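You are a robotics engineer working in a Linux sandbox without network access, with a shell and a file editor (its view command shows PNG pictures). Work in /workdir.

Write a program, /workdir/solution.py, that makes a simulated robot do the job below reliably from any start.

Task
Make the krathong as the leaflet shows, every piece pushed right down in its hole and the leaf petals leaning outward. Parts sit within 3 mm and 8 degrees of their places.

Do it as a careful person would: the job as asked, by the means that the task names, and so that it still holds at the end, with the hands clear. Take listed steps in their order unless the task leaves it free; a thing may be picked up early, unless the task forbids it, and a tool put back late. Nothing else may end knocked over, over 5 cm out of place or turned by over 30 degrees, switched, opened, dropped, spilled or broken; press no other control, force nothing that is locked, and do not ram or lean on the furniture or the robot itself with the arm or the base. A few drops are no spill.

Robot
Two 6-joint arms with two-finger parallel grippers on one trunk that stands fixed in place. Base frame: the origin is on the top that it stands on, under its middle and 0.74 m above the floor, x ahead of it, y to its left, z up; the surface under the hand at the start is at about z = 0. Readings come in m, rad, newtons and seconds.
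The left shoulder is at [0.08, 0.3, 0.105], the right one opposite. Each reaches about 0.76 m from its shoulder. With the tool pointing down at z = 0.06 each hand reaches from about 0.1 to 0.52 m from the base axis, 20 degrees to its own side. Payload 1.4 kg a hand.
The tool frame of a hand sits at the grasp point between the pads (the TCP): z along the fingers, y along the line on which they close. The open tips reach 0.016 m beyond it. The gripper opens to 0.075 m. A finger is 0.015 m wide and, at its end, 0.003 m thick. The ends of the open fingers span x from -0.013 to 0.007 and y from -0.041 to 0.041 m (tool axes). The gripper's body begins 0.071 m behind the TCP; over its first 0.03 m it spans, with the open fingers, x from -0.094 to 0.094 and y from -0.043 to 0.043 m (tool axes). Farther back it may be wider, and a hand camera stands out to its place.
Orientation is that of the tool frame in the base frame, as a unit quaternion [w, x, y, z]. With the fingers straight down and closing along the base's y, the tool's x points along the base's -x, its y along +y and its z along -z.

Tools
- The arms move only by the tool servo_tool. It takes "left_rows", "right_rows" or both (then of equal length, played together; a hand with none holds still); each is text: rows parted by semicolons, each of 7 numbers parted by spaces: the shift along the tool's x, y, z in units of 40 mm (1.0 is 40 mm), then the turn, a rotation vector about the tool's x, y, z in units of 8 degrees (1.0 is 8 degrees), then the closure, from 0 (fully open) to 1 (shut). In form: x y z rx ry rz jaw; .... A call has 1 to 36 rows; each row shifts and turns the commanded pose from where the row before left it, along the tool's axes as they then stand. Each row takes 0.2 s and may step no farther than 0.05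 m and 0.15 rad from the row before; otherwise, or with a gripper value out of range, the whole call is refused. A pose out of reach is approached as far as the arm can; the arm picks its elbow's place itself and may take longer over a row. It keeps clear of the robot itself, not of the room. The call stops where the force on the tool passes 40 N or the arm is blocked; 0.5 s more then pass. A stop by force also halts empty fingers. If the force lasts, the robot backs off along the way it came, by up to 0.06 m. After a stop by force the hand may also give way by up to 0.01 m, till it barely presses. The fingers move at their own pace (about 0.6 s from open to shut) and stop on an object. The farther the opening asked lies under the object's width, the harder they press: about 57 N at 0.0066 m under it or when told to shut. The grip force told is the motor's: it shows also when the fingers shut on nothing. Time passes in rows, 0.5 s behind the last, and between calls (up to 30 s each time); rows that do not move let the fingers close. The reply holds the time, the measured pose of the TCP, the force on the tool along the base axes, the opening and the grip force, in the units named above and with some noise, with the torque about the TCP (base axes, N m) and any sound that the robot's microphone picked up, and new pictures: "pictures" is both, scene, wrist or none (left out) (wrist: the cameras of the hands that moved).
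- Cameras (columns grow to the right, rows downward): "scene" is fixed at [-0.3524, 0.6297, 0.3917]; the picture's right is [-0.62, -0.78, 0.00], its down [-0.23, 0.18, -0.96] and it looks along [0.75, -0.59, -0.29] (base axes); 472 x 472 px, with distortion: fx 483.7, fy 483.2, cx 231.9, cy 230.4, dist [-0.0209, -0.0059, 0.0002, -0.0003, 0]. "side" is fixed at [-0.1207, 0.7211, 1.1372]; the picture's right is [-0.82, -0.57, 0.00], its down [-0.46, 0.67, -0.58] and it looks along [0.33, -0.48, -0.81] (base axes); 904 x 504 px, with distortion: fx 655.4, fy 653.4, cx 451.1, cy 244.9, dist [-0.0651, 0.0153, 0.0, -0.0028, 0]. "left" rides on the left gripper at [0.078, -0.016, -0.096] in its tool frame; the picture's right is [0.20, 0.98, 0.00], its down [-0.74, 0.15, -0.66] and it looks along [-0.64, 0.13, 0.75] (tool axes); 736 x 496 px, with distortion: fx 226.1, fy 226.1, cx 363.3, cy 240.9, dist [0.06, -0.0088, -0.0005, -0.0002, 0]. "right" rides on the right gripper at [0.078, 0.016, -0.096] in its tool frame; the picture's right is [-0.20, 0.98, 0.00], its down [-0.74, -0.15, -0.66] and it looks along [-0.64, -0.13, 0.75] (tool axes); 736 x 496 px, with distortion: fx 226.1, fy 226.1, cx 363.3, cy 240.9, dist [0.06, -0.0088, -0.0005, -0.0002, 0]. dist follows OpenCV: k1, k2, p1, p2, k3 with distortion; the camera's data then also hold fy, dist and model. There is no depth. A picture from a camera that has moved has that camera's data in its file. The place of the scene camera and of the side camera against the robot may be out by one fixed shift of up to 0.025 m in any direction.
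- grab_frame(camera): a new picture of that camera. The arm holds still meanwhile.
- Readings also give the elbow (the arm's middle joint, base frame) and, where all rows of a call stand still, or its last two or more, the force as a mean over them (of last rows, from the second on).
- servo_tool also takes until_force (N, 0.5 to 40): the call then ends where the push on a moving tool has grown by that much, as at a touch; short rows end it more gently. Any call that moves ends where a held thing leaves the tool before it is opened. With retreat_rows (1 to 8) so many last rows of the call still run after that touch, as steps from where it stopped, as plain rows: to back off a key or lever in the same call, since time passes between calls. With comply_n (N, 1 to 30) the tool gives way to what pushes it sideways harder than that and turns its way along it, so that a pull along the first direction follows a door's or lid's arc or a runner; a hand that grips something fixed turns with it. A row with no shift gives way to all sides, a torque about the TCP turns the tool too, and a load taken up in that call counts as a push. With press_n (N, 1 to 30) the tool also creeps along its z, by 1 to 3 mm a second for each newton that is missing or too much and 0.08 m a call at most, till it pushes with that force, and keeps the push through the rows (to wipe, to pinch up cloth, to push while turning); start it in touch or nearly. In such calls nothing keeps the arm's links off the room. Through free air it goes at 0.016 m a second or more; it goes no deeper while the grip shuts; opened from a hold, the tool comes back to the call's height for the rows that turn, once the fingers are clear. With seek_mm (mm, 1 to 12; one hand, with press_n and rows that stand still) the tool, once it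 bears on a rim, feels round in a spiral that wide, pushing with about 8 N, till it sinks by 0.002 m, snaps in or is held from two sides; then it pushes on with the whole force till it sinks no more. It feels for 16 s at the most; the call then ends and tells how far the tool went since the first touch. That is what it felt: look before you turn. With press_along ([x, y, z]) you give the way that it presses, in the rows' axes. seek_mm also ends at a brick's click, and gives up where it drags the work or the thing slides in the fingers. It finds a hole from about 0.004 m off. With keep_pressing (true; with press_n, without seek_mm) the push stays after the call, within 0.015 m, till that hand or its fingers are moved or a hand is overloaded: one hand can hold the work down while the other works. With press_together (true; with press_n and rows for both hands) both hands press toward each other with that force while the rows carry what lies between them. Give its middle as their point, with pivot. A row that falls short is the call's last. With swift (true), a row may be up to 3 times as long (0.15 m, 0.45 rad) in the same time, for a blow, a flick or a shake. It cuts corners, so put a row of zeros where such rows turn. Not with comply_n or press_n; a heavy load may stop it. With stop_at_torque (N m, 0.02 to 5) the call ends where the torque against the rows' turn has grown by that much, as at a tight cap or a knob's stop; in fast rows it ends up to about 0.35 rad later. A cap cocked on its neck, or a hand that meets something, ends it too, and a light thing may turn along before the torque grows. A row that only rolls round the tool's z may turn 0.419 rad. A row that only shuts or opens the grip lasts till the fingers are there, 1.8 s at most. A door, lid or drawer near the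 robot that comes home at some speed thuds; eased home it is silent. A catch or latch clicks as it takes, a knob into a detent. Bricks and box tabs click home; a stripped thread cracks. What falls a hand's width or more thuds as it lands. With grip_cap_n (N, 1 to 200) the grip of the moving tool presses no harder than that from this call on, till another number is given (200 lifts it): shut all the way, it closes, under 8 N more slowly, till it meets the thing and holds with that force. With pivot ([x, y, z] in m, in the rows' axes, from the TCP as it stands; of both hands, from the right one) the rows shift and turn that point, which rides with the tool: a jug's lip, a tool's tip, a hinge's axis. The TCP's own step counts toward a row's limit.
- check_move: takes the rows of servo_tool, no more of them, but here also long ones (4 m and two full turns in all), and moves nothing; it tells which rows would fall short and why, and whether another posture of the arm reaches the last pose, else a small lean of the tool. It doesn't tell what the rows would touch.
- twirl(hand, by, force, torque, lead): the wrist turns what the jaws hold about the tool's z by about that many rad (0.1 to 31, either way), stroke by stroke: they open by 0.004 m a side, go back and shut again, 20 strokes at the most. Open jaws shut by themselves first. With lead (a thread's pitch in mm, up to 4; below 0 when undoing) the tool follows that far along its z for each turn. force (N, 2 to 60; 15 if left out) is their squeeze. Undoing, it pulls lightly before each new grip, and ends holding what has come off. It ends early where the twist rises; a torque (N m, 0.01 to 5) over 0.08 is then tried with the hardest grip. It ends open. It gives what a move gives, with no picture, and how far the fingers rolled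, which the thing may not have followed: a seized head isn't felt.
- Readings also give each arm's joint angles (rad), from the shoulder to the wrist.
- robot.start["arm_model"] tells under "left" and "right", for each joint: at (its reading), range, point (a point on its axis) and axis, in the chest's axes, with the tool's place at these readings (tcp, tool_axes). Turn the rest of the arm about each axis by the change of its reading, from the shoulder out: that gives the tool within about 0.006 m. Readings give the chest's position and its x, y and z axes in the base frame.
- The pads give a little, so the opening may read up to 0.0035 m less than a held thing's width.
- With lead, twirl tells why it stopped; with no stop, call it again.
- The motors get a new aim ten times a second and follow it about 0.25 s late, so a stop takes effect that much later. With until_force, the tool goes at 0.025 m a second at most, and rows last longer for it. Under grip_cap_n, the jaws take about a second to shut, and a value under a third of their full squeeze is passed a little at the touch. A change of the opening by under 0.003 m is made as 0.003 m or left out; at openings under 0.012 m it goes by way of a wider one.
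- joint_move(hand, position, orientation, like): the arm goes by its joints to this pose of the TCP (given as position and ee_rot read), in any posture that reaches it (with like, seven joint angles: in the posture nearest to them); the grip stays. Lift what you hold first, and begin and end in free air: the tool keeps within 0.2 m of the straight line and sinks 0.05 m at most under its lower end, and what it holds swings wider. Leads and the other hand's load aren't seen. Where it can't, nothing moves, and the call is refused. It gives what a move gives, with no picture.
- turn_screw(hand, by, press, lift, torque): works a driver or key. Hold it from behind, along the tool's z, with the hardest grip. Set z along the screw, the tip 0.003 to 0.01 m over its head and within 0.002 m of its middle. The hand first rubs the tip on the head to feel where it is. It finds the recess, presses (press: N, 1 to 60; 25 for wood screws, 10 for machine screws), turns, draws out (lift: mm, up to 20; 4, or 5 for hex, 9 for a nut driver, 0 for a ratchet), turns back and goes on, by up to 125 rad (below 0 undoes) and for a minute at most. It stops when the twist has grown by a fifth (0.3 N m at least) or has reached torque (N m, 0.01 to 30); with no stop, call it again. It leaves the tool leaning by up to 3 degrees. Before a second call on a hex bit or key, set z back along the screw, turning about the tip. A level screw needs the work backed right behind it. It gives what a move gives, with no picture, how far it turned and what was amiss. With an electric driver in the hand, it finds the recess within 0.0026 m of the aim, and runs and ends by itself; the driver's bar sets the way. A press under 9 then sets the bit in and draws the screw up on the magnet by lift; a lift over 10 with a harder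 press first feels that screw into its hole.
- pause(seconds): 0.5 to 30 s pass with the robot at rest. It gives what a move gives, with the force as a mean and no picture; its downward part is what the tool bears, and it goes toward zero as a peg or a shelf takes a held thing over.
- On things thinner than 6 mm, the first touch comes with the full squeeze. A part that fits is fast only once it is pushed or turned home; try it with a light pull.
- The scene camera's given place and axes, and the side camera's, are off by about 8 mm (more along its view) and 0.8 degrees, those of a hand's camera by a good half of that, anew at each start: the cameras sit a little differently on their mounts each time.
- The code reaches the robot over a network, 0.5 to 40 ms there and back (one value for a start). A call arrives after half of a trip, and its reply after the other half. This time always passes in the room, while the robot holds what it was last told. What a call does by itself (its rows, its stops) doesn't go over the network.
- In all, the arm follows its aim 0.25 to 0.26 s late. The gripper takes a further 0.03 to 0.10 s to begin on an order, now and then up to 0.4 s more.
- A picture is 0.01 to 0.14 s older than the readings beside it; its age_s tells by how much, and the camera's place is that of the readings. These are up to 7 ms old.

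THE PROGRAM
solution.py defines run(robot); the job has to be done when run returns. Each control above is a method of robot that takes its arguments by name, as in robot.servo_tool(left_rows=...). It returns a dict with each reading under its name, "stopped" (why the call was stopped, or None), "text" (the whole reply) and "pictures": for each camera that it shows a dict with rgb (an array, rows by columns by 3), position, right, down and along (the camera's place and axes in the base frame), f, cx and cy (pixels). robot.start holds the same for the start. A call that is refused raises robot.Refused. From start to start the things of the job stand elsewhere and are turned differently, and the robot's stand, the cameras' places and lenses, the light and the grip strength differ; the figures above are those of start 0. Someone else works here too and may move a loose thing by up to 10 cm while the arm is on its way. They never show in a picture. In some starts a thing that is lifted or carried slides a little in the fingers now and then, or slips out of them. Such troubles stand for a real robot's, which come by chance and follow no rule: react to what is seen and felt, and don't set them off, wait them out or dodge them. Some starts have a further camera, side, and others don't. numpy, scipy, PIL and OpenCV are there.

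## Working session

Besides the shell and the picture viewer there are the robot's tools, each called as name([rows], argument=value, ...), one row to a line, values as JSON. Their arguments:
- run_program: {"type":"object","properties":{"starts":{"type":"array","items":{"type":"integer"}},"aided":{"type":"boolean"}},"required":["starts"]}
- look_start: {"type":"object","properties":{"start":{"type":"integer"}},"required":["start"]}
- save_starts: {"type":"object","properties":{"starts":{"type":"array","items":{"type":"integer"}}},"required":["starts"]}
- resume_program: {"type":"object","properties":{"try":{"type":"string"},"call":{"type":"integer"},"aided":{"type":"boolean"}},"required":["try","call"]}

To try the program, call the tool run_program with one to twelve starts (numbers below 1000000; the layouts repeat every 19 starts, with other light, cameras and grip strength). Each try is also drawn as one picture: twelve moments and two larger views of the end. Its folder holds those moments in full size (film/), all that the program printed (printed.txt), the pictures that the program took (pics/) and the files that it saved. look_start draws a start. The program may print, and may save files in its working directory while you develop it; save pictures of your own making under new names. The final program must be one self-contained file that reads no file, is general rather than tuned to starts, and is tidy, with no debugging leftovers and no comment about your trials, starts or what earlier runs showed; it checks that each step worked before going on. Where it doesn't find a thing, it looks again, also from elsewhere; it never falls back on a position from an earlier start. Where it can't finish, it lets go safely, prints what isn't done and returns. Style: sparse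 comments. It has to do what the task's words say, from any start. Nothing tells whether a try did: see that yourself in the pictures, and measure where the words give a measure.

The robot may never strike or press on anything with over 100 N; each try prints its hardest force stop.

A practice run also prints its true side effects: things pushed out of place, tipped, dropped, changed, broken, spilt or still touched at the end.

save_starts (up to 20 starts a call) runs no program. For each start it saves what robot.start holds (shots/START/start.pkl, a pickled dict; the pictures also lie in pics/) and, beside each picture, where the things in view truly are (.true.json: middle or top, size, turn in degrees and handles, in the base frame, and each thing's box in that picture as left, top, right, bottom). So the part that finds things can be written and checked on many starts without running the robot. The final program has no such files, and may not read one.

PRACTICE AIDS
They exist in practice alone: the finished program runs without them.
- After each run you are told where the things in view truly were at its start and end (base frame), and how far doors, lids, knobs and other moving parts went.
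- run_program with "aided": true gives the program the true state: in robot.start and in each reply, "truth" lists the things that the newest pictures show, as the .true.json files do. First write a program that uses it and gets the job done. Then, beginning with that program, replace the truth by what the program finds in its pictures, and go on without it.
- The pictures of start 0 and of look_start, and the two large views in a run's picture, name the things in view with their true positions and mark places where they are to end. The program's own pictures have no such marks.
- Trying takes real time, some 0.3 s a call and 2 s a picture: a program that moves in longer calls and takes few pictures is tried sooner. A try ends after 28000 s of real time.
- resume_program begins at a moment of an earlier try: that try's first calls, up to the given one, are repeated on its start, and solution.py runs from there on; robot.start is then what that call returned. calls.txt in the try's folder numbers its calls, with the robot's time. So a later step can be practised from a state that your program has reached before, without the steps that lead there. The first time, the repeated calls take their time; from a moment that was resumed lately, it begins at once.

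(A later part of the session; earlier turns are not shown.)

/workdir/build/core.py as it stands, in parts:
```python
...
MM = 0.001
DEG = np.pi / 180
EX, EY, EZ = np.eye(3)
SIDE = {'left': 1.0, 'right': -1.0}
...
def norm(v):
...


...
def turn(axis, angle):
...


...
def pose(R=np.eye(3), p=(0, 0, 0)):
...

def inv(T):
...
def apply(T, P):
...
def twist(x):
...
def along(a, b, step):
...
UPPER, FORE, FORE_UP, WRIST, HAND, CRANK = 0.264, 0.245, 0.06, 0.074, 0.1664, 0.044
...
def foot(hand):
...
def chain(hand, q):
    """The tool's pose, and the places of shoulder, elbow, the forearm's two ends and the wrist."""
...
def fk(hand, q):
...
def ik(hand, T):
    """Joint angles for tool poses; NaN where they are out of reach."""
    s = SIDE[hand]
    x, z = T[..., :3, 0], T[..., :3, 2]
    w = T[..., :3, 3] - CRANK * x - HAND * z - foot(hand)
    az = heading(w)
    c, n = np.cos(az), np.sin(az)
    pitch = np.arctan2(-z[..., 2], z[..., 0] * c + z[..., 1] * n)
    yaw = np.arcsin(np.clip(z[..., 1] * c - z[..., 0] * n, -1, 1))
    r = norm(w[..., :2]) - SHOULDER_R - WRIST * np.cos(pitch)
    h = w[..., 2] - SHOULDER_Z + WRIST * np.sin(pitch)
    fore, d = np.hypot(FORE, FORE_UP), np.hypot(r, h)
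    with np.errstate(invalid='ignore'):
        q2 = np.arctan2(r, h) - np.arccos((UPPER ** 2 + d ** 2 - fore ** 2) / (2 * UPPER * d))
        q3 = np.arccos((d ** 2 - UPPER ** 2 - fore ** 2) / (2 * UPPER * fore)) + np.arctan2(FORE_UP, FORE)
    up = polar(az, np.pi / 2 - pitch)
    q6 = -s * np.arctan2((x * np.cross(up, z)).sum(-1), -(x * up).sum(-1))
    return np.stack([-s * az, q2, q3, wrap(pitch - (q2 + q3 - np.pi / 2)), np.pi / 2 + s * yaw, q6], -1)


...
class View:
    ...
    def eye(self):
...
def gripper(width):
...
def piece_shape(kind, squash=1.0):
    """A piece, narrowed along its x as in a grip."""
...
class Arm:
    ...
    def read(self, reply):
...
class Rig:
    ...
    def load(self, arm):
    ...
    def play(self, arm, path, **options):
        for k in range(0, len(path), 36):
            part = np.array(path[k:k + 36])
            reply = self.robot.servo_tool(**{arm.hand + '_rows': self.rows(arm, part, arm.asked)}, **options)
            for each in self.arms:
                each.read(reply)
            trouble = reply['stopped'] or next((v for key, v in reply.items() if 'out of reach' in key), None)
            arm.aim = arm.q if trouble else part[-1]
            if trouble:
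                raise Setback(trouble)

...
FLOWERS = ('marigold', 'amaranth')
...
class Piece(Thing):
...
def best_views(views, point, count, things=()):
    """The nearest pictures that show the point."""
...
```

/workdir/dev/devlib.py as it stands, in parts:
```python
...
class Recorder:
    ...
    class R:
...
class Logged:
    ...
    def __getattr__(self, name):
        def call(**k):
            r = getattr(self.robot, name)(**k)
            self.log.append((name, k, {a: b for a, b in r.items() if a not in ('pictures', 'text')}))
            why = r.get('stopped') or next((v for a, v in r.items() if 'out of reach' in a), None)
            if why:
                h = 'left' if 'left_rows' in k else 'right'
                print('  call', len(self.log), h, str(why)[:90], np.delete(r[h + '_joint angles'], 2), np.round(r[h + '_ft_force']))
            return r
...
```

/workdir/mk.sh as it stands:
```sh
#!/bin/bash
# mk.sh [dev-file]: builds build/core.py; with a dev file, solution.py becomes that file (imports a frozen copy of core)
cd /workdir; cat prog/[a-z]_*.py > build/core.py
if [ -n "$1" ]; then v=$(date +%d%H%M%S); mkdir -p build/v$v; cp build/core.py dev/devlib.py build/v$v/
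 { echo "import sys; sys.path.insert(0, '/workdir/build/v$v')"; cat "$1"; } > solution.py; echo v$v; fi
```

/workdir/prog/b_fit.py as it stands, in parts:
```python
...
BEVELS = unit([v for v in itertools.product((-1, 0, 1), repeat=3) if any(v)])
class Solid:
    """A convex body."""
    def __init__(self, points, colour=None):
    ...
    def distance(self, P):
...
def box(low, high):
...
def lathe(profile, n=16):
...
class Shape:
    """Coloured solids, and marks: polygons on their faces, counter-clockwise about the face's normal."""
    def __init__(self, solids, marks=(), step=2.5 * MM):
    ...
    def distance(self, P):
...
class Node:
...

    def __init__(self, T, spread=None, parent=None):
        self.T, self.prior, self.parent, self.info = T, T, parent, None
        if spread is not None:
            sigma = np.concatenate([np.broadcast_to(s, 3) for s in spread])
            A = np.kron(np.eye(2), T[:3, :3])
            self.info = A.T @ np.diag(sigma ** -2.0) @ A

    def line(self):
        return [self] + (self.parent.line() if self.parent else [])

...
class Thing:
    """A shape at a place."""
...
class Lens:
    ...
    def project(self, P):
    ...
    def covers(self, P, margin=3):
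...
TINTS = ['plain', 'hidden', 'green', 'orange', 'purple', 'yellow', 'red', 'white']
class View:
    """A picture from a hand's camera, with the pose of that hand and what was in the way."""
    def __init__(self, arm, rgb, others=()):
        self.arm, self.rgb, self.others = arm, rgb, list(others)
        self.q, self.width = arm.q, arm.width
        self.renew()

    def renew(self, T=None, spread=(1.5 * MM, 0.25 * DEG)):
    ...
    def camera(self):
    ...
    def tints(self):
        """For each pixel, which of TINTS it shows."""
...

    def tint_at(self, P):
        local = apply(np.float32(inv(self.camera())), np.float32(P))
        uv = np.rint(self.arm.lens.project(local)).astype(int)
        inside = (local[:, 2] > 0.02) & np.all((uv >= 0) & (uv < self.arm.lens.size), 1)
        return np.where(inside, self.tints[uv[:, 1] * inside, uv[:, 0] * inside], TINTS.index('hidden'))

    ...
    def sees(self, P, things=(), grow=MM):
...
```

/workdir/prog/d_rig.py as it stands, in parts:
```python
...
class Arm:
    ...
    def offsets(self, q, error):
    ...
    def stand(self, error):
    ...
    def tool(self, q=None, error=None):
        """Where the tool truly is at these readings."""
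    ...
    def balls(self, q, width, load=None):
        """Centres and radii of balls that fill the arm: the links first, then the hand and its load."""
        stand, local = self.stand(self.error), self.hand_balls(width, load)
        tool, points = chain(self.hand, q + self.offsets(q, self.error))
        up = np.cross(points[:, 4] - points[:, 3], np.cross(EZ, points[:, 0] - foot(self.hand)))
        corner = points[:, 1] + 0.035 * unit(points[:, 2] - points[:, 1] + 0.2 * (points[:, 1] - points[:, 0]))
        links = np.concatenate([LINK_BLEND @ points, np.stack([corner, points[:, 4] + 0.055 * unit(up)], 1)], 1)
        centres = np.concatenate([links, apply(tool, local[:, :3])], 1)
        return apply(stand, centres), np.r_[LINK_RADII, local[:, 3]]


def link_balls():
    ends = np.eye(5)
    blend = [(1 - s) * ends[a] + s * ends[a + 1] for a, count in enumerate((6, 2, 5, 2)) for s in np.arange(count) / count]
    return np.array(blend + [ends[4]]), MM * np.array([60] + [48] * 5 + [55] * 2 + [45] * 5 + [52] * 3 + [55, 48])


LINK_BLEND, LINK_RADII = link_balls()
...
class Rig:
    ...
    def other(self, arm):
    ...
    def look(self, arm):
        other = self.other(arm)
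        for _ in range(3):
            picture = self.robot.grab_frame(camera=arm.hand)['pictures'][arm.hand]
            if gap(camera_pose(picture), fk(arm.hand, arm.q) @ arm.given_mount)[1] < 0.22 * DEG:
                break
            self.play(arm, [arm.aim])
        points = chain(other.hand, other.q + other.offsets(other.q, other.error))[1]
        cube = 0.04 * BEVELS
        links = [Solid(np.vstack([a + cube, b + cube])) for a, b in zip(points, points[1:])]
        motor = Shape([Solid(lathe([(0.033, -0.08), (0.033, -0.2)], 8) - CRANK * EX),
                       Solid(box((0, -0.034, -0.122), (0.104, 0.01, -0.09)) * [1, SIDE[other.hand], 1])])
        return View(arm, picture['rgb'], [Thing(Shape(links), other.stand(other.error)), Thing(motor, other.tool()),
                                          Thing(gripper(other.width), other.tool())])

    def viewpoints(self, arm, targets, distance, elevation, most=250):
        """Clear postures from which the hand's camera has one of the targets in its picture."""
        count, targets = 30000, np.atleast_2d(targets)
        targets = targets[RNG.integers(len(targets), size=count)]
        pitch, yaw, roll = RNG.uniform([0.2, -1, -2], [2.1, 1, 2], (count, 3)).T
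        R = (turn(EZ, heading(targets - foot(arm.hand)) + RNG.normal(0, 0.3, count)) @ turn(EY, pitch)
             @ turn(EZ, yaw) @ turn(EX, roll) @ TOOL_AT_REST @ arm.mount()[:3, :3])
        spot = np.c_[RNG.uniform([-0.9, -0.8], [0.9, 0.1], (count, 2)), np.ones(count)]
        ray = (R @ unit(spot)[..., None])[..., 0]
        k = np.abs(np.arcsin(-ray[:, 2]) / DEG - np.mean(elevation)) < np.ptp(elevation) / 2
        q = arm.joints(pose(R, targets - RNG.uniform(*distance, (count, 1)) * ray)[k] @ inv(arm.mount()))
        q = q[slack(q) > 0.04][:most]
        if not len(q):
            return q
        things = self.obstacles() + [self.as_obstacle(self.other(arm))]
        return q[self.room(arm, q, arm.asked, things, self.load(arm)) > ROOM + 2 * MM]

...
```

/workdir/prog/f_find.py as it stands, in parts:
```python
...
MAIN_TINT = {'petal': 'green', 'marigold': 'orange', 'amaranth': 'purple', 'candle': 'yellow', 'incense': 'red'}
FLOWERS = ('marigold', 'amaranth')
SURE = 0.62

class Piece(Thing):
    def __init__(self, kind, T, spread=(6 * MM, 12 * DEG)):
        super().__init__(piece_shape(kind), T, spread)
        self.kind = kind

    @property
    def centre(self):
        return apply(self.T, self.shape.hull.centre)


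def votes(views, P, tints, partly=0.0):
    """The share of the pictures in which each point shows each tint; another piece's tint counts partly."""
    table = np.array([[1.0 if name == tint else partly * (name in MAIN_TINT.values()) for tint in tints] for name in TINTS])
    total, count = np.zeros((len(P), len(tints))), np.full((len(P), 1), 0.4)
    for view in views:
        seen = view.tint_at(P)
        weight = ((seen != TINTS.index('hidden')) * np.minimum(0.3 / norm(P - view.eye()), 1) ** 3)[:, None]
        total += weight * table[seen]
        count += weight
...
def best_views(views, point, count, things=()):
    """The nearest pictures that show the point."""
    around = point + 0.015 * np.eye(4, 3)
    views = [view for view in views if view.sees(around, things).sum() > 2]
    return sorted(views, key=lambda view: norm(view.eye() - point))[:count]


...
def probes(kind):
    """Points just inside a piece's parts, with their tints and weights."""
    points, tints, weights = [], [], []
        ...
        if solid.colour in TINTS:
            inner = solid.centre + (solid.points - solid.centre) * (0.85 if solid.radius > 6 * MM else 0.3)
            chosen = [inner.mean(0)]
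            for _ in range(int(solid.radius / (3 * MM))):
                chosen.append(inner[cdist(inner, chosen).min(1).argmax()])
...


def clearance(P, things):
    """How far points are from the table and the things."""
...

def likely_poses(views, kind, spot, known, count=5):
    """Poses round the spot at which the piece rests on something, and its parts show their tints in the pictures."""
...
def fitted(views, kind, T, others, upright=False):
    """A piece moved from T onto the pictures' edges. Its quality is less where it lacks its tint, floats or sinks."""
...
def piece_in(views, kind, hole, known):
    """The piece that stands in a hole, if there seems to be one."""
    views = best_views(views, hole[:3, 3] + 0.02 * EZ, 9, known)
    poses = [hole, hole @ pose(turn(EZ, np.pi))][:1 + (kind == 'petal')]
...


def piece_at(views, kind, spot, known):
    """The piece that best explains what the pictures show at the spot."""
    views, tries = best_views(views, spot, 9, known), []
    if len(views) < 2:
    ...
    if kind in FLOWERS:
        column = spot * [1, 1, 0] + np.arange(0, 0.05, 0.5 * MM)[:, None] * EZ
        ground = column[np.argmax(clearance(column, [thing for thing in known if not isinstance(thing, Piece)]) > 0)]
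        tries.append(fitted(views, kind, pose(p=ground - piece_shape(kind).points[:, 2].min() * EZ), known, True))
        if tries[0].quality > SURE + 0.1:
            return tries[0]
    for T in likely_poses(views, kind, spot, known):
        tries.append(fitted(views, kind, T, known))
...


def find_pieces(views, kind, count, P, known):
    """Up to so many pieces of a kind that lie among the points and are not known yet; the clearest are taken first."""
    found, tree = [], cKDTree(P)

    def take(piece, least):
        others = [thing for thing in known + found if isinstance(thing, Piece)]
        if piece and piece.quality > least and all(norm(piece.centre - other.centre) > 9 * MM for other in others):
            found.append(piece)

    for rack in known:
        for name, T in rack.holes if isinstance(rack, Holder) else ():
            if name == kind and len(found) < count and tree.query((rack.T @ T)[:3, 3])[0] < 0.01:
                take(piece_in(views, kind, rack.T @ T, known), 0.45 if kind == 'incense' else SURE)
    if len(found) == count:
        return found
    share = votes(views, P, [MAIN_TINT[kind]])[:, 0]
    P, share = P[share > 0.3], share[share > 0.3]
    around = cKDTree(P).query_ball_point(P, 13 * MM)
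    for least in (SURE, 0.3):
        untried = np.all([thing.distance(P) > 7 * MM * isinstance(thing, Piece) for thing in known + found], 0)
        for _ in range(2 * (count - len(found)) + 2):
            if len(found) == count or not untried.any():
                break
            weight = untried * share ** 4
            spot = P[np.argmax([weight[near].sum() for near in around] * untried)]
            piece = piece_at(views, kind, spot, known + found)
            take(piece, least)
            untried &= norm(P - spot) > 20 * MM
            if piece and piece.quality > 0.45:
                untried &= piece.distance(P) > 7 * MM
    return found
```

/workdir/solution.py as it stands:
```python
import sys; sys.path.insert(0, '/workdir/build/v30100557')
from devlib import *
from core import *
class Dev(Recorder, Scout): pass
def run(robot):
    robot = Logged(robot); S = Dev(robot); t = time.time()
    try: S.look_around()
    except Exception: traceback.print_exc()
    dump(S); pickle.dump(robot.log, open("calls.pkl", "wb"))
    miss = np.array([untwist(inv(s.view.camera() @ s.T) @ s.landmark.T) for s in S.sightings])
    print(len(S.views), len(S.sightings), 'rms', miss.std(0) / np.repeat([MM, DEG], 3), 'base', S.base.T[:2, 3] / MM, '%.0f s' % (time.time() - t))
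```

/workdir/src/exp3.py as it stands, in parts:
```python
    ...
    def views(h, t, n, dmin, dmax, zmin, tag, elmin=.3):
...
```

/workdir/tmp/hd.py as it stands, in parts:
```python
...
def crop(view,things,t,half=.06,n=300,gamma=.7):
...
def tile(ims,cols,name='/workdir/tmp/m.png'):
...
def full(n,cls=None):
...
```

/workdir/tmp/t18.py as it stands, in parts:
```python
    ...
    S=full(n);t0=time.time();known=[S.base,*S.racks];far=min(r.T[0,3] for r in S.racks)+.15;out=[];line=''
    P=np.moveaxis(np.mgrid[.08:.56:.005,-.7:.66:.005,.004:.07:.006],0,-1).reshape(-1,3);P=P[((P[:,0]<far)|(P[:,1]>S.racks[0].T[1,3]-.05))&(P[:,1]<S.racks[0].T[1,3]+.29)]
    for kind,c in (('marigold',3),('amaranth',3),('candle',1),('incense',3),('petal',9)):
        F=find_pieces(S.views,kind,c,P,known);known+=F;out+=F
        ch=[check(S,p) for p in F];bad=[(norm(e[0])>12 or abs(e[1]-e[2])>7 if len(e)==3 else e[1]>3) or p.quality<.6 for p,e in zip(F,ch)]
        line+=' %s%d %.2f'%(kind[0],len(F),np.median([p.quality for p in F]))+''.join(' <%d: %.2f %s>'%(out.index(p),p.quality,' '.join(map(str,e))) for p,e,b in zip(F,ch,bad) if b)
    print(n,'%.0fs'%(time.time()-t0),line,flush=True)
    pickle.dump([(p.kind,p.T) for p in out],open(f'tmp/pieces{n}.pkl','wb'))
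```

```bash
cd /workdir; cat > tmp/t19.py <<'E'
from hd import *
ims=[]
for n,k in eval(sys.argv[1]):
    S=full(n);F=[Piece(kk,T) for kk,T in pickle.load(open(f'tmp/pieces{n}.pkl','rb'))]
    V=best_views(S.views,F[k].centre,6,[S.base,*S.racks])
    row=[crop(v,[f for f in F if norm(f.centre-F[k].centre)<.1],F[k].centre,.04 if F[k].kind in FLOWERS else .065,220) for v in V]
    print(n,k,[(v.arm.hand[0],round(norm(v.eye()-F[k].centre),2)) for v in V])
    ims+=row+[row[0]*0]*(6-len(row))
tile(ims,6)
E
python tmp/t19.py "[(16,4),(0,5),(2,5),(13,2),(15,5)]"
```

```text
16 4 [('r', np.float64(0.28)), ('r', np.float64(0.38)), ('r', np.float64(0.4)), ('r', np.float64(0.41)), ('r', np.float64(0.45)), ('l', np.float64(0.52))]
0 5 [('r', np.float64(0.29)), ('r', np.float64(0.3)), ('r', np.float64(0.3)), ('r', np.float64(0.31)), ('r', np.float64(0.34)), ('r', np.float64(0.35))]
2 5 [('r', np.float64(0.24)), ('r', np.float64(0.26)), ('r', np.float64(0.3)), ('r', np.float64(0.33)), ('r', np.float64(0.34)), ('r', np.float64(0.34))]
13 2 [('r', np.float64(0.26)), ('r', np.float64(0.29)), ('r', np.float64(0.33)), ('r', np.float64(0.34)), ('r', np.float64(0.42)), ('l', np.float64(0.68))]
15 5 [('r', np.float64(0.28)), ('r', np.float64(0.29)), ('r', np.float64(0.39)), ('r', np.float64(0.39)), ('r', np.float64(0.39)), ('l', np.float64(0.39))]
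```

View /workdir/tmp/m.png

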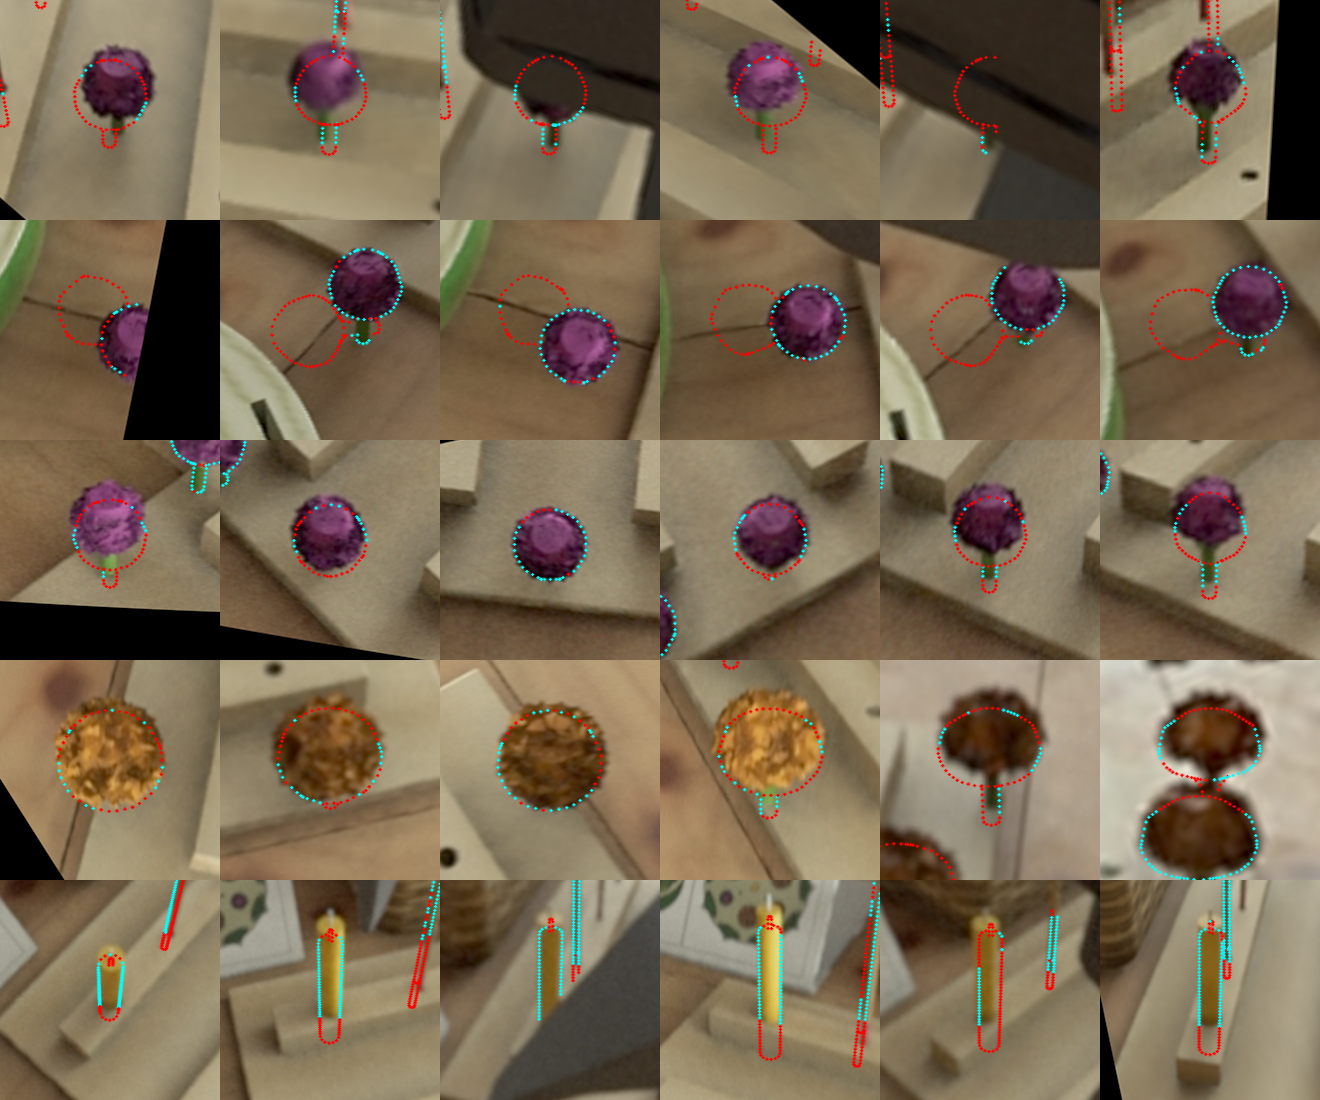

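```bash
cd /workdir; python - <<'E'
import re
s=open('prog/f_find.py').read()
s=s.replace('''            inner = solid.centre + (solid.points - solid.centre) * (0.85 if solid.radius > 6 * MM else 0.3)
            chosen = [inner.mean(0)]
''','''            inner = solid.points.mean(0) + (solid.points - solid.points.mean(0)) * (0.8 if solid.radius > 6 * MM else 0.3)
            if kind in STICKS:
                inner = along(solid.points[:, 2].min().clip(0) * EZ, solid.points[:, 2].max() * EZ, 2 * MM)
            chosen = [inner.mean(0)]
''')
s=s.replace("FLOWERS = ('marigold', 'amaranth')","FLOWERS, STICKS = ('marigold', 'amaranth'), ('candle', 'incense')")
s=s.replace('''        column = spot * [1, 1, 0] + np.arange(0, 0.05, 0.5 * MM)[:, None] * EZ
        ground = column[np.argmax(clearance(column, [thing for thing in known if not isinstance(thing, Piece)]) > 0)]
''','''        ground = ground_under(spot, [thing for thing in known if isinstance(thing, Holder)])
''')
s=s.replace('''def likely_poses(''','''def ground_under(spot, things):
    column = spot * [1, 1, 0] + np.arange(100, -1, -1)[:, None] * 0.5 * MM * EZ
    return column[np.argmax(clearance(column, things) <= 0)]


def likely_poses(''')
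open('prog/f_find.py','w').write(s)
E
./mk.sh; export OMP_NUM_THREADS=1 OPENBLAS_NUM_THREADS=1; python tmp/t18.py 0 1 2 3 5 7 > tmp/o1.txt 2>&1 & python tmp/t18.py 10 13 14 15 16 > tmp/o2.txt 2>&1; wait; cat tmp/o1.txt tmp/o2.txt; grep -n "def dither" -A28 src/exp_more.py
```

```text
0 31s  m3 0.74 a3 0.71 c1 0.84 i3 0.61 <8: 0.57 [ 85. -29.  28.] 2> p8 0.84
1 13s  m3 0.79 a3 0.82 c1 0.86 i3 0.83 p9 0.85
2 20s  m3 0.72 a3 0.85 c1 0.89 i3 0.58 <7: 0.58 [ 85. -88.  28.] 2> <8: 0.55 [ 84. -28.  28.] 2> p9 0.86
3 38s  m3 0.69 a3 0.70 c1 0.83 i3 0.59 <8: 0.59 [ 84. -29.  28.] 1> <9: 0.52 [85. 32. 28.] 1> p9 0.80
5 20s  m3 0.79 a3 0.82 c1 0.89 i3 0.79 p9 0.78 <17: 0.48 [-13. -34.  12.] 62 0> <18: 0.35 [ 10. -16.   1.] 58 0>
7 30s  m3 0.80 a3 0.74 c1 0.83 i3 0.77 p9 0.80 <18: 0.31 [9. 7. 1.] 72 107>
10 21s  m3 0.78 a3 0.85 c1 0.80 i3 0.78 p8 0.88
13 36s  m3 0.73 a3 0.79 c1 0.84 i3 0.77 <9: 0.75 [85. 30. 28.] 4> p8 0.80 <17: 0.32 [ 6. 31. -2.] 81 78>
14 13s  m3 0.82 a3 0.77 c1 0.88 i3 0.70 <8: 0.59 [ 84. -28.  29.] 2> p9 0.87 <18: 0.71 [ 5. 13. -1.] 85 0>
15 22s  m3 0.70 a3 0.77 c1 0.71 i3 0.73 p9 0.77
16 31s  m3 0.55 <1: 0.55 [ 5. -8.  2.] 61 60> <2: 0.41 [ 4. -9. -2.] 159 180> a3 0.64 <5: 0.59 [ 9. -2. -0.] 2 0> c1 0.80 i3 0.49 <7: 0.49 [ 84. -88.  28.] 2> <8: 0.46 [ 85. -27.  28.] 2> p9 0.78
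3:def dither(x, h, T=None):
4-    T = x.cmd[h] if T is None else T
5-    q = ik(h, T); x.play(h, [fk(h, q + .012 * (-1) ** k * (1 - k / 8) * S_) for k in range(8)] + [T])
6-def true(x, h): return to_true(h, x.T(h))
7-def settle(x, h, T, tol=.0005, n=8):
8-    for k in range(n):
9-        e = T[:3, 3] - true(x, h)[:3, 3]
10-        if np.linalg.norm(e[:2]) < tol and abs(e[2]) < 2.5 * tol: break
11-        dither(x, h, shifted(x.cmd[h], e * (.8 if k < 2 else .5)))
12-    return k
13-def things(x, cam='side'):
14-    return x.robot.grab_frame(camera=cam)['truth']
15-def thing(x, name, near, cam='side', keep=None):
16-    t = x.pic(cam, keep)['truth'] if keep else things(x, cam)
17-    c = [u for u in t if name in u['name']]
18-    return min(c, key=lambda u: np.linalg.norm(np.array(u['centre']) - near)) if c else None
19-def helper(x, M, h, t, c, pix=(0, -.6)):
20-    best = max((look_pose(h, M[h], np.array(c), np.array(t), (px, pix[1]), r) for r in np.arange(-3, 3, .1) for px in (-.5, 0, .5)), key=lambda T: min(.2, slack(ik(h, T))) + 3 * min(.1, apply(T, BODY)[:, 2].min()))
21-    print('helper', slack(ik(h, best)), apply(best, BODY).min(0) * 1e3, apply(best, BODY).max(0) * 1e3)
22-    x.joint(h, to_cmd(h, best))
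```

```bash
cd /workdir; head -3 src/exp_more.py; python tmp/t19.py "[(5,17),(5,18),(7,18),(14,18),(16,2),(16,1)]" >/dev/null; echo ok
```

```text
np.set_printoptions(precision=1, suppress=True, linewidth=170)
S_ = np.array([1, 1, -1.4, .8, -1, 1])
def dither(x, h, T=None):
ok
```

View /workdir/tmp/m.png

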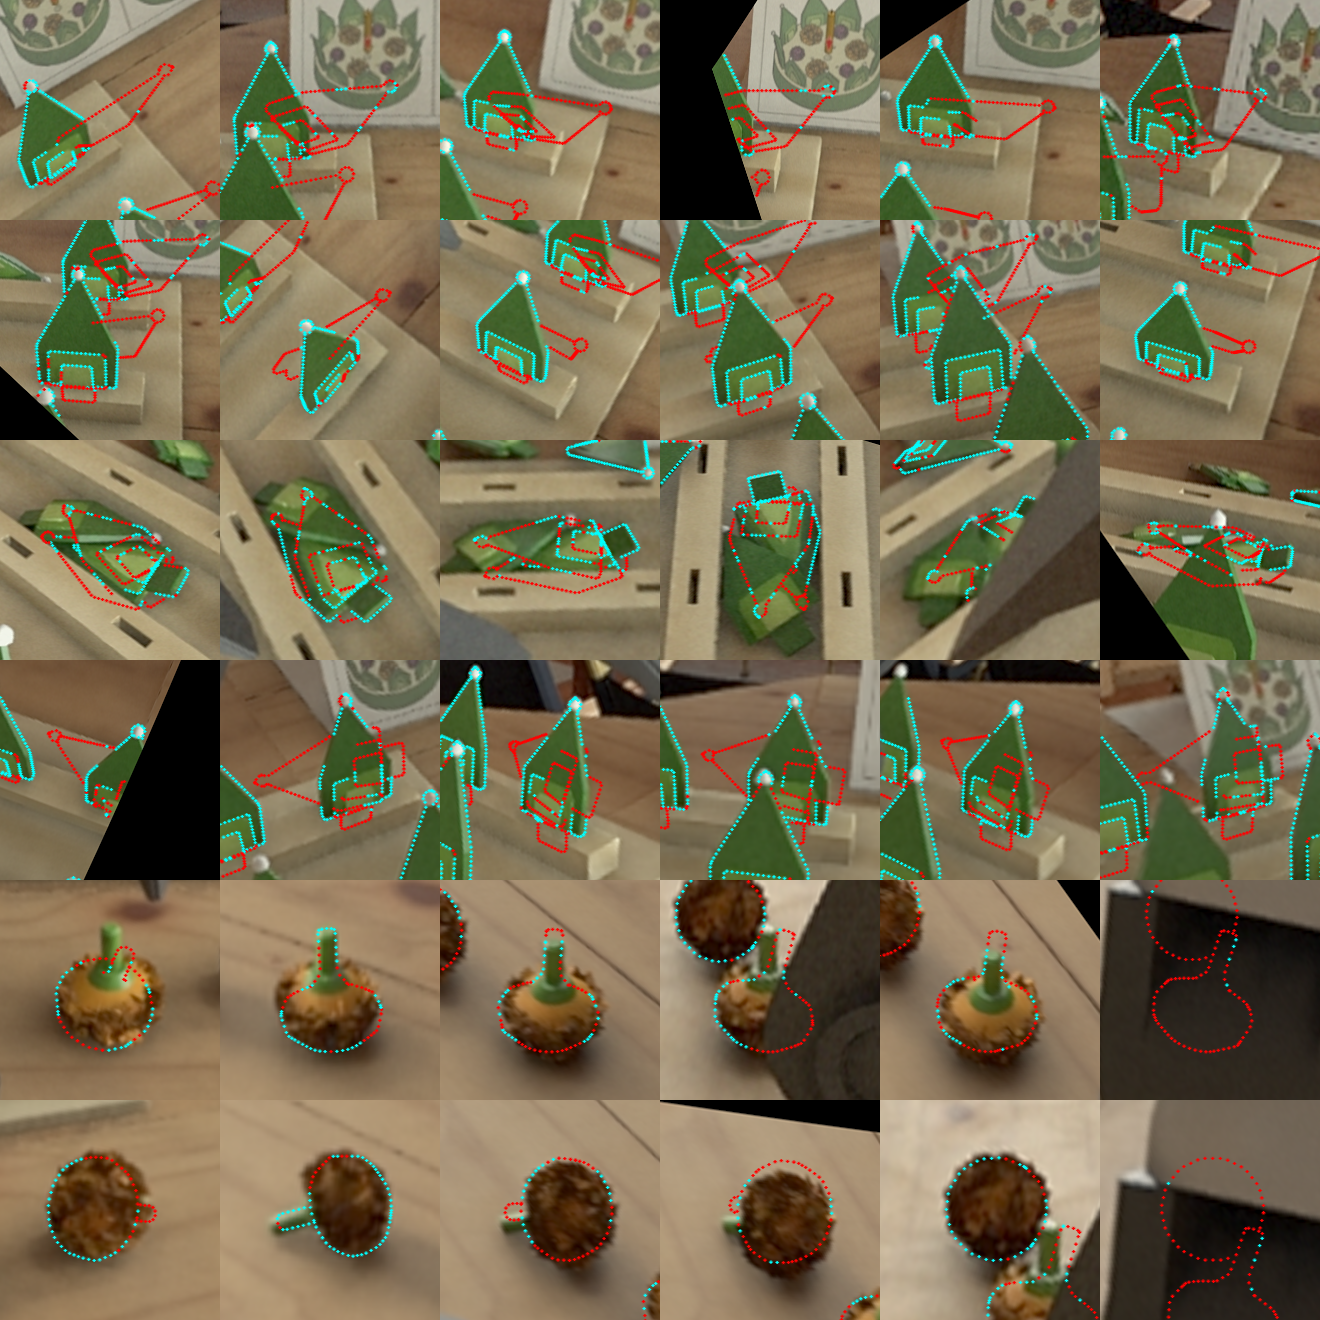

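```bash
cd /workdir; python - <<'E'
s=open('prog/b_fit.py').read()
s=s.replace('''        self.q, self.width = arm.q, arm.width
        self.renew()
''','''        self.q, self.width, self.unclaimed = arm.q, arm.width, None
        self.renew()
''')
s=s.replace('''    def tint_at(self, P):
''','''    def claim(self, things):
        """Leaves only the tints that these things don't explain."""
        self.unclaimed = self.tints.copy()
        for thing in things:
            for solid in thing.shape.solids:
                local = apply(inv(self.camera()) @ thing.T, solid.points)
                if self.arm.lens.covers(local, -40).all():
                    corners = cv2.convexHull(np.int32(np.rint(self.arm.lens.project(local))))
                    cv2.fillConvexPoly(self.unclaimed, corners, TINTS.index('hidden'))
                    cv2.polylines(self.unclaimed, [corners], True, TINTS.index('hidden'), 2)

    def tint_at(self, P):
''')
s=s.replace("self.tints[uv[:, 1] * inside","self.unclaimed[uv[:, 1] * inside")
s=s.replace('''    def line(self):
        return [self]''','''    def line(self):
        return [self]''')
s=s.replace('''    def __init__(self, T, spread=None, parent=None):
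        self.T, self.prior, self.parent, self.info = T, T, parent, None
        if spread is not None:
''','''    def __init__(self, T, spread=None, parent=None):
        self.parent = parent
        self.reset(T, spread)

    def reset(self, T, spread=None):
        self.T, self.prior, self.info = T, T, None
        if spread is not None:
''')
open('prog/b_fit.py','w').write(s)

s=open('prog/f_find.py').read()
i=s.index('def find_pieces');s=s[:i]+'''def find_pieces(views, kind, count, P, known):
    """Up to so many pieces of a kind that lie among the points and are not known yet; the clearest are taken first."""
    found, tree = [], cKDTree(P)

    def claim():
        for view in views:
            view.claim([thing for thing in known + found if isinstance(thing, Piece)])

    def take(piece, least):
        if piece and piece.quality > least and not any(piece.overlaps(other) for other in known + found):
            found.append(piece)
            claim()

    claim()
    for rack in known:
        for name, T in rack.holes if isinstance(rack, Holder) else ():
            if name == kind and len(found) < count and tree.query((rack.T @ T)[:3, 3])[0] < 0.01:
                take(piece_in(views, kind, rack.T @ T, known + found), SURE[kind])
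    if len(found) < count:
        P = P[votes(views, P, [MAIN_TINT[kind]])[:, 0] > 0.25]
        around = cKDTree(P).query_ball_point(P, 13 * MM)
    for least in (SURE[kind], 0.3):
        untried = np.ones(len(P), bool)
        for _ in range(2 * (count - len(found)) + 2):
            if len(found) == count:
                break
            share = votes(views, P, [MAIN_TINT[kind]])[:, 0] * untried
            if not (share > 0.3).any():
                break
            spot = P[np.argmax([(share[near] ** 4).sum() for near in around] * (share > 0.3))]
            piece = piece_at(views, kind, spot, known + found)
            take(piece, least)
            untried &= norm(P - spot) > 20 * MM
    return found
'''
s=s.replace("SURE = 0.62","SURE = {'petal': 0.62, 'marigold': 0.55, 'amaranth': 0.55, 'candle': 0.55, 'incense': 0.42}")
s=s.replace("SURE + 0.1","SURE[kind] + 0.1")
s=s.replace('''        return apply(self.T, self.shape.hull.centre)
''','''        return apply(self.T, self.shape.hull.centre)

    @property
    def sure(self):
        return self.quality > SURE[self.kind]

    def overlaps(self, other):
        inner = apply(self.T, probes(self.kind)[0])
        return isinstance(other, Piece) and (norm(self.centre - other.centre) < 9 * MM
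                                             or (other.distance(inner) < 0).mean() > 0.4)
''')
s=s.replace("self.kind = kind\n","self.kind, self.quality, self.upright = kind, 1.0, False\n",1)
s=s.replace('''        tries.append(fitted(views, kind, pose(p=ground - piece_shape(kind).points[:, 2].min() * EZ), known, True))
        if tries[0].quality > SURE[kind] + 0.1:
            return tries[0]
''','''        for R in (np.eye(3), turn(EX, np.pi)):
            tries.append(fitted(views, kind, pose(R, ground - (piece_shape(kind).points @ R[2]).min() * EZ), known, True))
            if tries[-1].quality > SURE[kind] + 0.15:
                return tries[-1]
''')
s=s.replace('''    views = [view for view in views if view.sees(around, things).sum() > 2]
    return sorted(views, key=lambda view: norm(view.eye() - point))[:count]''','''    ranked = sorted((norm(view.eye() - point), k) for k, view in enumerate(views) if view.sees(around, things).sum() > 2)
    return [views[k] for n, (far, k) in enumerate(ranked[:count]) if n < 3 or far < 1.7 * ranked[0][0]]''')
s=s.replace("    views = best_views(views, hole[:3, 3] + 0.02 * EZ, 9, known)","    views = best_views(views, hole[:3, 3] + 0.025 * EZ, 9, known)")
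s=s.replace("    views, tries = best_views(views, spot, 9, known), []","    views, tries = best_views(views, spot + 5 * MM * EZ, 9, [thing for thing in known if isinstance(thing, Holder)]), []")
open('prog/f_find.py','w').write(s)

s=open('prog/d_rig.py').read()
old=s[s.index("        points = chain(other.hand, other.q"):s.index("    def viewpoints")]
s=s.replace(old,'''        return View(arm, picture['rgb'], arm.blockers(3) + other.blockers() + self.carried(other))

''')
s=s.replace('''def link_balls():''','''    def blockers(self, joints=5):
        """The arm as it hides things from a camera, up to a joint or whole."""
        points = np.vstack([foot(self.hand), chain(self.hand, self.q + self.offsets(self.q, self.error))[1][:joints]])
        links = [Solid(np.vstack([a + 0.04 * BEVELS, b + 0.04 * BEVELS])) for a, b in zip(points, points[1:])]
        motor = Shape([Solid(lathe([(0.033, -0.08), (0.033, -0.2)], 8) - CRANK * EX),
                       Solid(box((0, -0.034, -0.122), (0.104, 0.01, -0.09)) * [1, SIDE[self.hand], 1])])
        hand = [Thing(motor, self.tool()), Thing(gripper(self.width), self.tool())]
        return [Thing(Shape(links), self.stand(self.error))] + hand * (joints == 5)


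def link_balls():''').replace("np.r_[LINK_RADII, local[:, 3]]\n\n\n","np.r_[LINK_RADII, local[:, 3]]\n\n")
s=s.replace(" + self.carried(other))",")")
open('prog/d_rig.py','w').write(s)
s=open('tmp/t18.py').read()
s=s.replace("p.quality<.6","not p.sure").replace("norm(e[0])>12","norm(e[0])>14")
s=s.replace("P=P[((P[:,0]<far)|(P[:,1]>S.racks[0].T[1,3]-.05))&(P[:,1]<S.racks[0].T[1,3]+.29)]","P=P[((P[:,0]<far)|(P[:,1]>S.racks[0].T[1,3]-.05))&(P[:,1]<S.racks[0].T[1,3]+.29)]")
s=s.replace("    print(n,'%.0fs'","    line+=' MISSING'+str([(np.round(t['centre'],2).tolist(),t['tilt']) for t in S.truth if 'base' not in t['name'] and min(norm(t['centre']+S.off-p.centre) for p in out)>.018])\n    print(n,'%.0fs'")
open('tmp/t18.py','w').write(s)
E
./mk.sh; export OMP_NUM_THREADS=1 OPENBLAS_NUM_THREADS=1; python tmp/t18.py 0 1 2 3 5 7 > tmp/o1.txt 2>&1 & python tmp/t18.py 10 13 14 15 16 > tmp/o2.txt 2>&1; wait; cat tmp/o1.txt tmp/o2.txt
```

```text
0 22s  m3 0.75 a3 0.74 c1 0.84 i3 0.54 p9 0.85 MISSING[]
1 14s  m3 0.88 a3 0.82 c1 0.86 i3 0.83 p9 0.88 MISSING[]
2 12s  m3 0.78 a3 0.85 c1 0.89 i3 0.63 p9 0.87 MISSING[]
3 45s  m3 0.71 a3 0.75 c1 0.83 i3 0.49 p8 0.81 <15: 0.61 [ 2. -2. -0.] 58 58> <16: 0.39 [ 0. -4. -4.] 81 107> MISSING[([0.2, 0.08, 0.01], 119)]
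5 29s  m3 0.78 a3 0.85 c1 0.89 i3 0.77 p8 0.81 <17: 0.36 [ 8. 12.  3.] 120 107> MISSING[([0.48, 0.35, 0.02], 107)]
7 32s  m3 0.80 a3 0.76 c1 0.83 i3 0.72 p9 0.80 <17: 0.32 [7. 4. 8.] 102 107> MISSING[]
10 13s  m3 0.76 a3 0.84 c1 0.80 i3 0.80 p9 0.87 MISSING[]
13 30s  m3 0.77 a3 0.79 c1 0.84 i3 0.77 <9: 0.75 [85. 30. 28.] 4> p9 0.79 <18: 0.48 [ 5. -9.  0.] 62 70> MISSING[]
14 12s  m3 0.82 a3 0.72 c1 0.88 i3 0.70 p9 0.89 MISSING[]
15 18s  m3 0.75 a3 0.77 c1 0.71 i3 0.73 p9 0.78 MISSING[]
16 14s  m3 0.66 a3 0.79 c1 0.80 i3 0.63 p9 0.79 MISSING[]
```

```bash
cd /workdir; cat > tmp/t21.py <<'E'
from hd import *
import matplotlib
E
python -c "import matplotlib" 2>&1 | tail -1; cat > tmp/t21.py <<'E'
from hd import *
def moves(n):
    f=sorted(glob.glob(f'runs/*_start{n}/calls.pkl'))[-1];log=pickle.load(open(f,'rb'));st=pickle.load(open(f.replace('calls','survey'),'rb'))['start']
    A={h:Arm(h,st) for h in SIDE};T={h:fk(h,A[h].q) for h in SIDE};out={h:[] for h in SIDE}
    for name,k,r in log:
        if name!='servo_tool': continue
        h='left' if 'left_rows' in k else 'right';qs=[ik(h,T[h])]
        for row in k[h+'_rows'].split(';'):
            v=np.array(row.split(),float);T[h]=T[h]@twist(v[:6]*np.repeat([.04,8*DEG],3));qs.append(ik(h,T[h]))
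        A[h].read(r);qs=np.array(qs)
        if r['stopped'] or any('out of reach' in a for a in r): T[h]=fk(h,A[h].q);continue
        if len(qs)>5 and np.abs(qs[-1]-qs[-3]).max()<1e-4: out[h].append((A[h].q,qs[-1],qs[-3]-qs[-5]))
    return {h:np.array(v) for h,v in out.items()}
for n in (1,2,5,7):
  M=moves(n)
  for h in SIDE:
    q,aim,d=M[h].transpose(1,0,2);e=(aim-q)*1e3
    print(n,h,len(q))
    if n==1:
      for j in range(6): o=np.argsort(d[:,j]);print('  j',j,'d',(d[o,j]*1e3).round().astype(int),'\n      e',e[o,j].round(1))
E
python tmp/t21.py
```

```text
ModuleNotFoundError: No module named 'matplotlib'Traceback (most recent call last):
  File "/workdir/tmp/t21.py", line 15, in <module>
    M=moves(n)
  File "/workdir/tmp/t21.py", line 3, in moves
    f=sorted(glob.glob(f'runs/*_start{n}/calls.pkl'))[-1];log=pickle.load(open(f,'rb'));st=pickle.load(open(f.replace('calls','survey'),'rb'))['start']
      ~~~~~~~~~~~~~~~~~~~~~~~~~~~~~~~~~~~~~~~~~~~~~~~^^^^
IndexError: list index out of range
```

```bash
cd /workdir; ls runs/*/calls.pkl; sed -i 's/for n in (1,2,5,7):/for n in (3,15):/; s/if n==1:/if n==3:/' tmp/t21.py; python tmp/t21.py
```

```text
runs/019_start15/calls.pkl
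runs/019_start3/calls.pklTraceback (most recent call last):
  File "/workdir/tmp/t21.py", line 17, in <module>
    q,aim,d=M[h].transpose(1,0,2);e=(aim-q)*1e3
            ~~~~~~~~~~~~~~^^^^^^^
ValueError: axes don't match array
```

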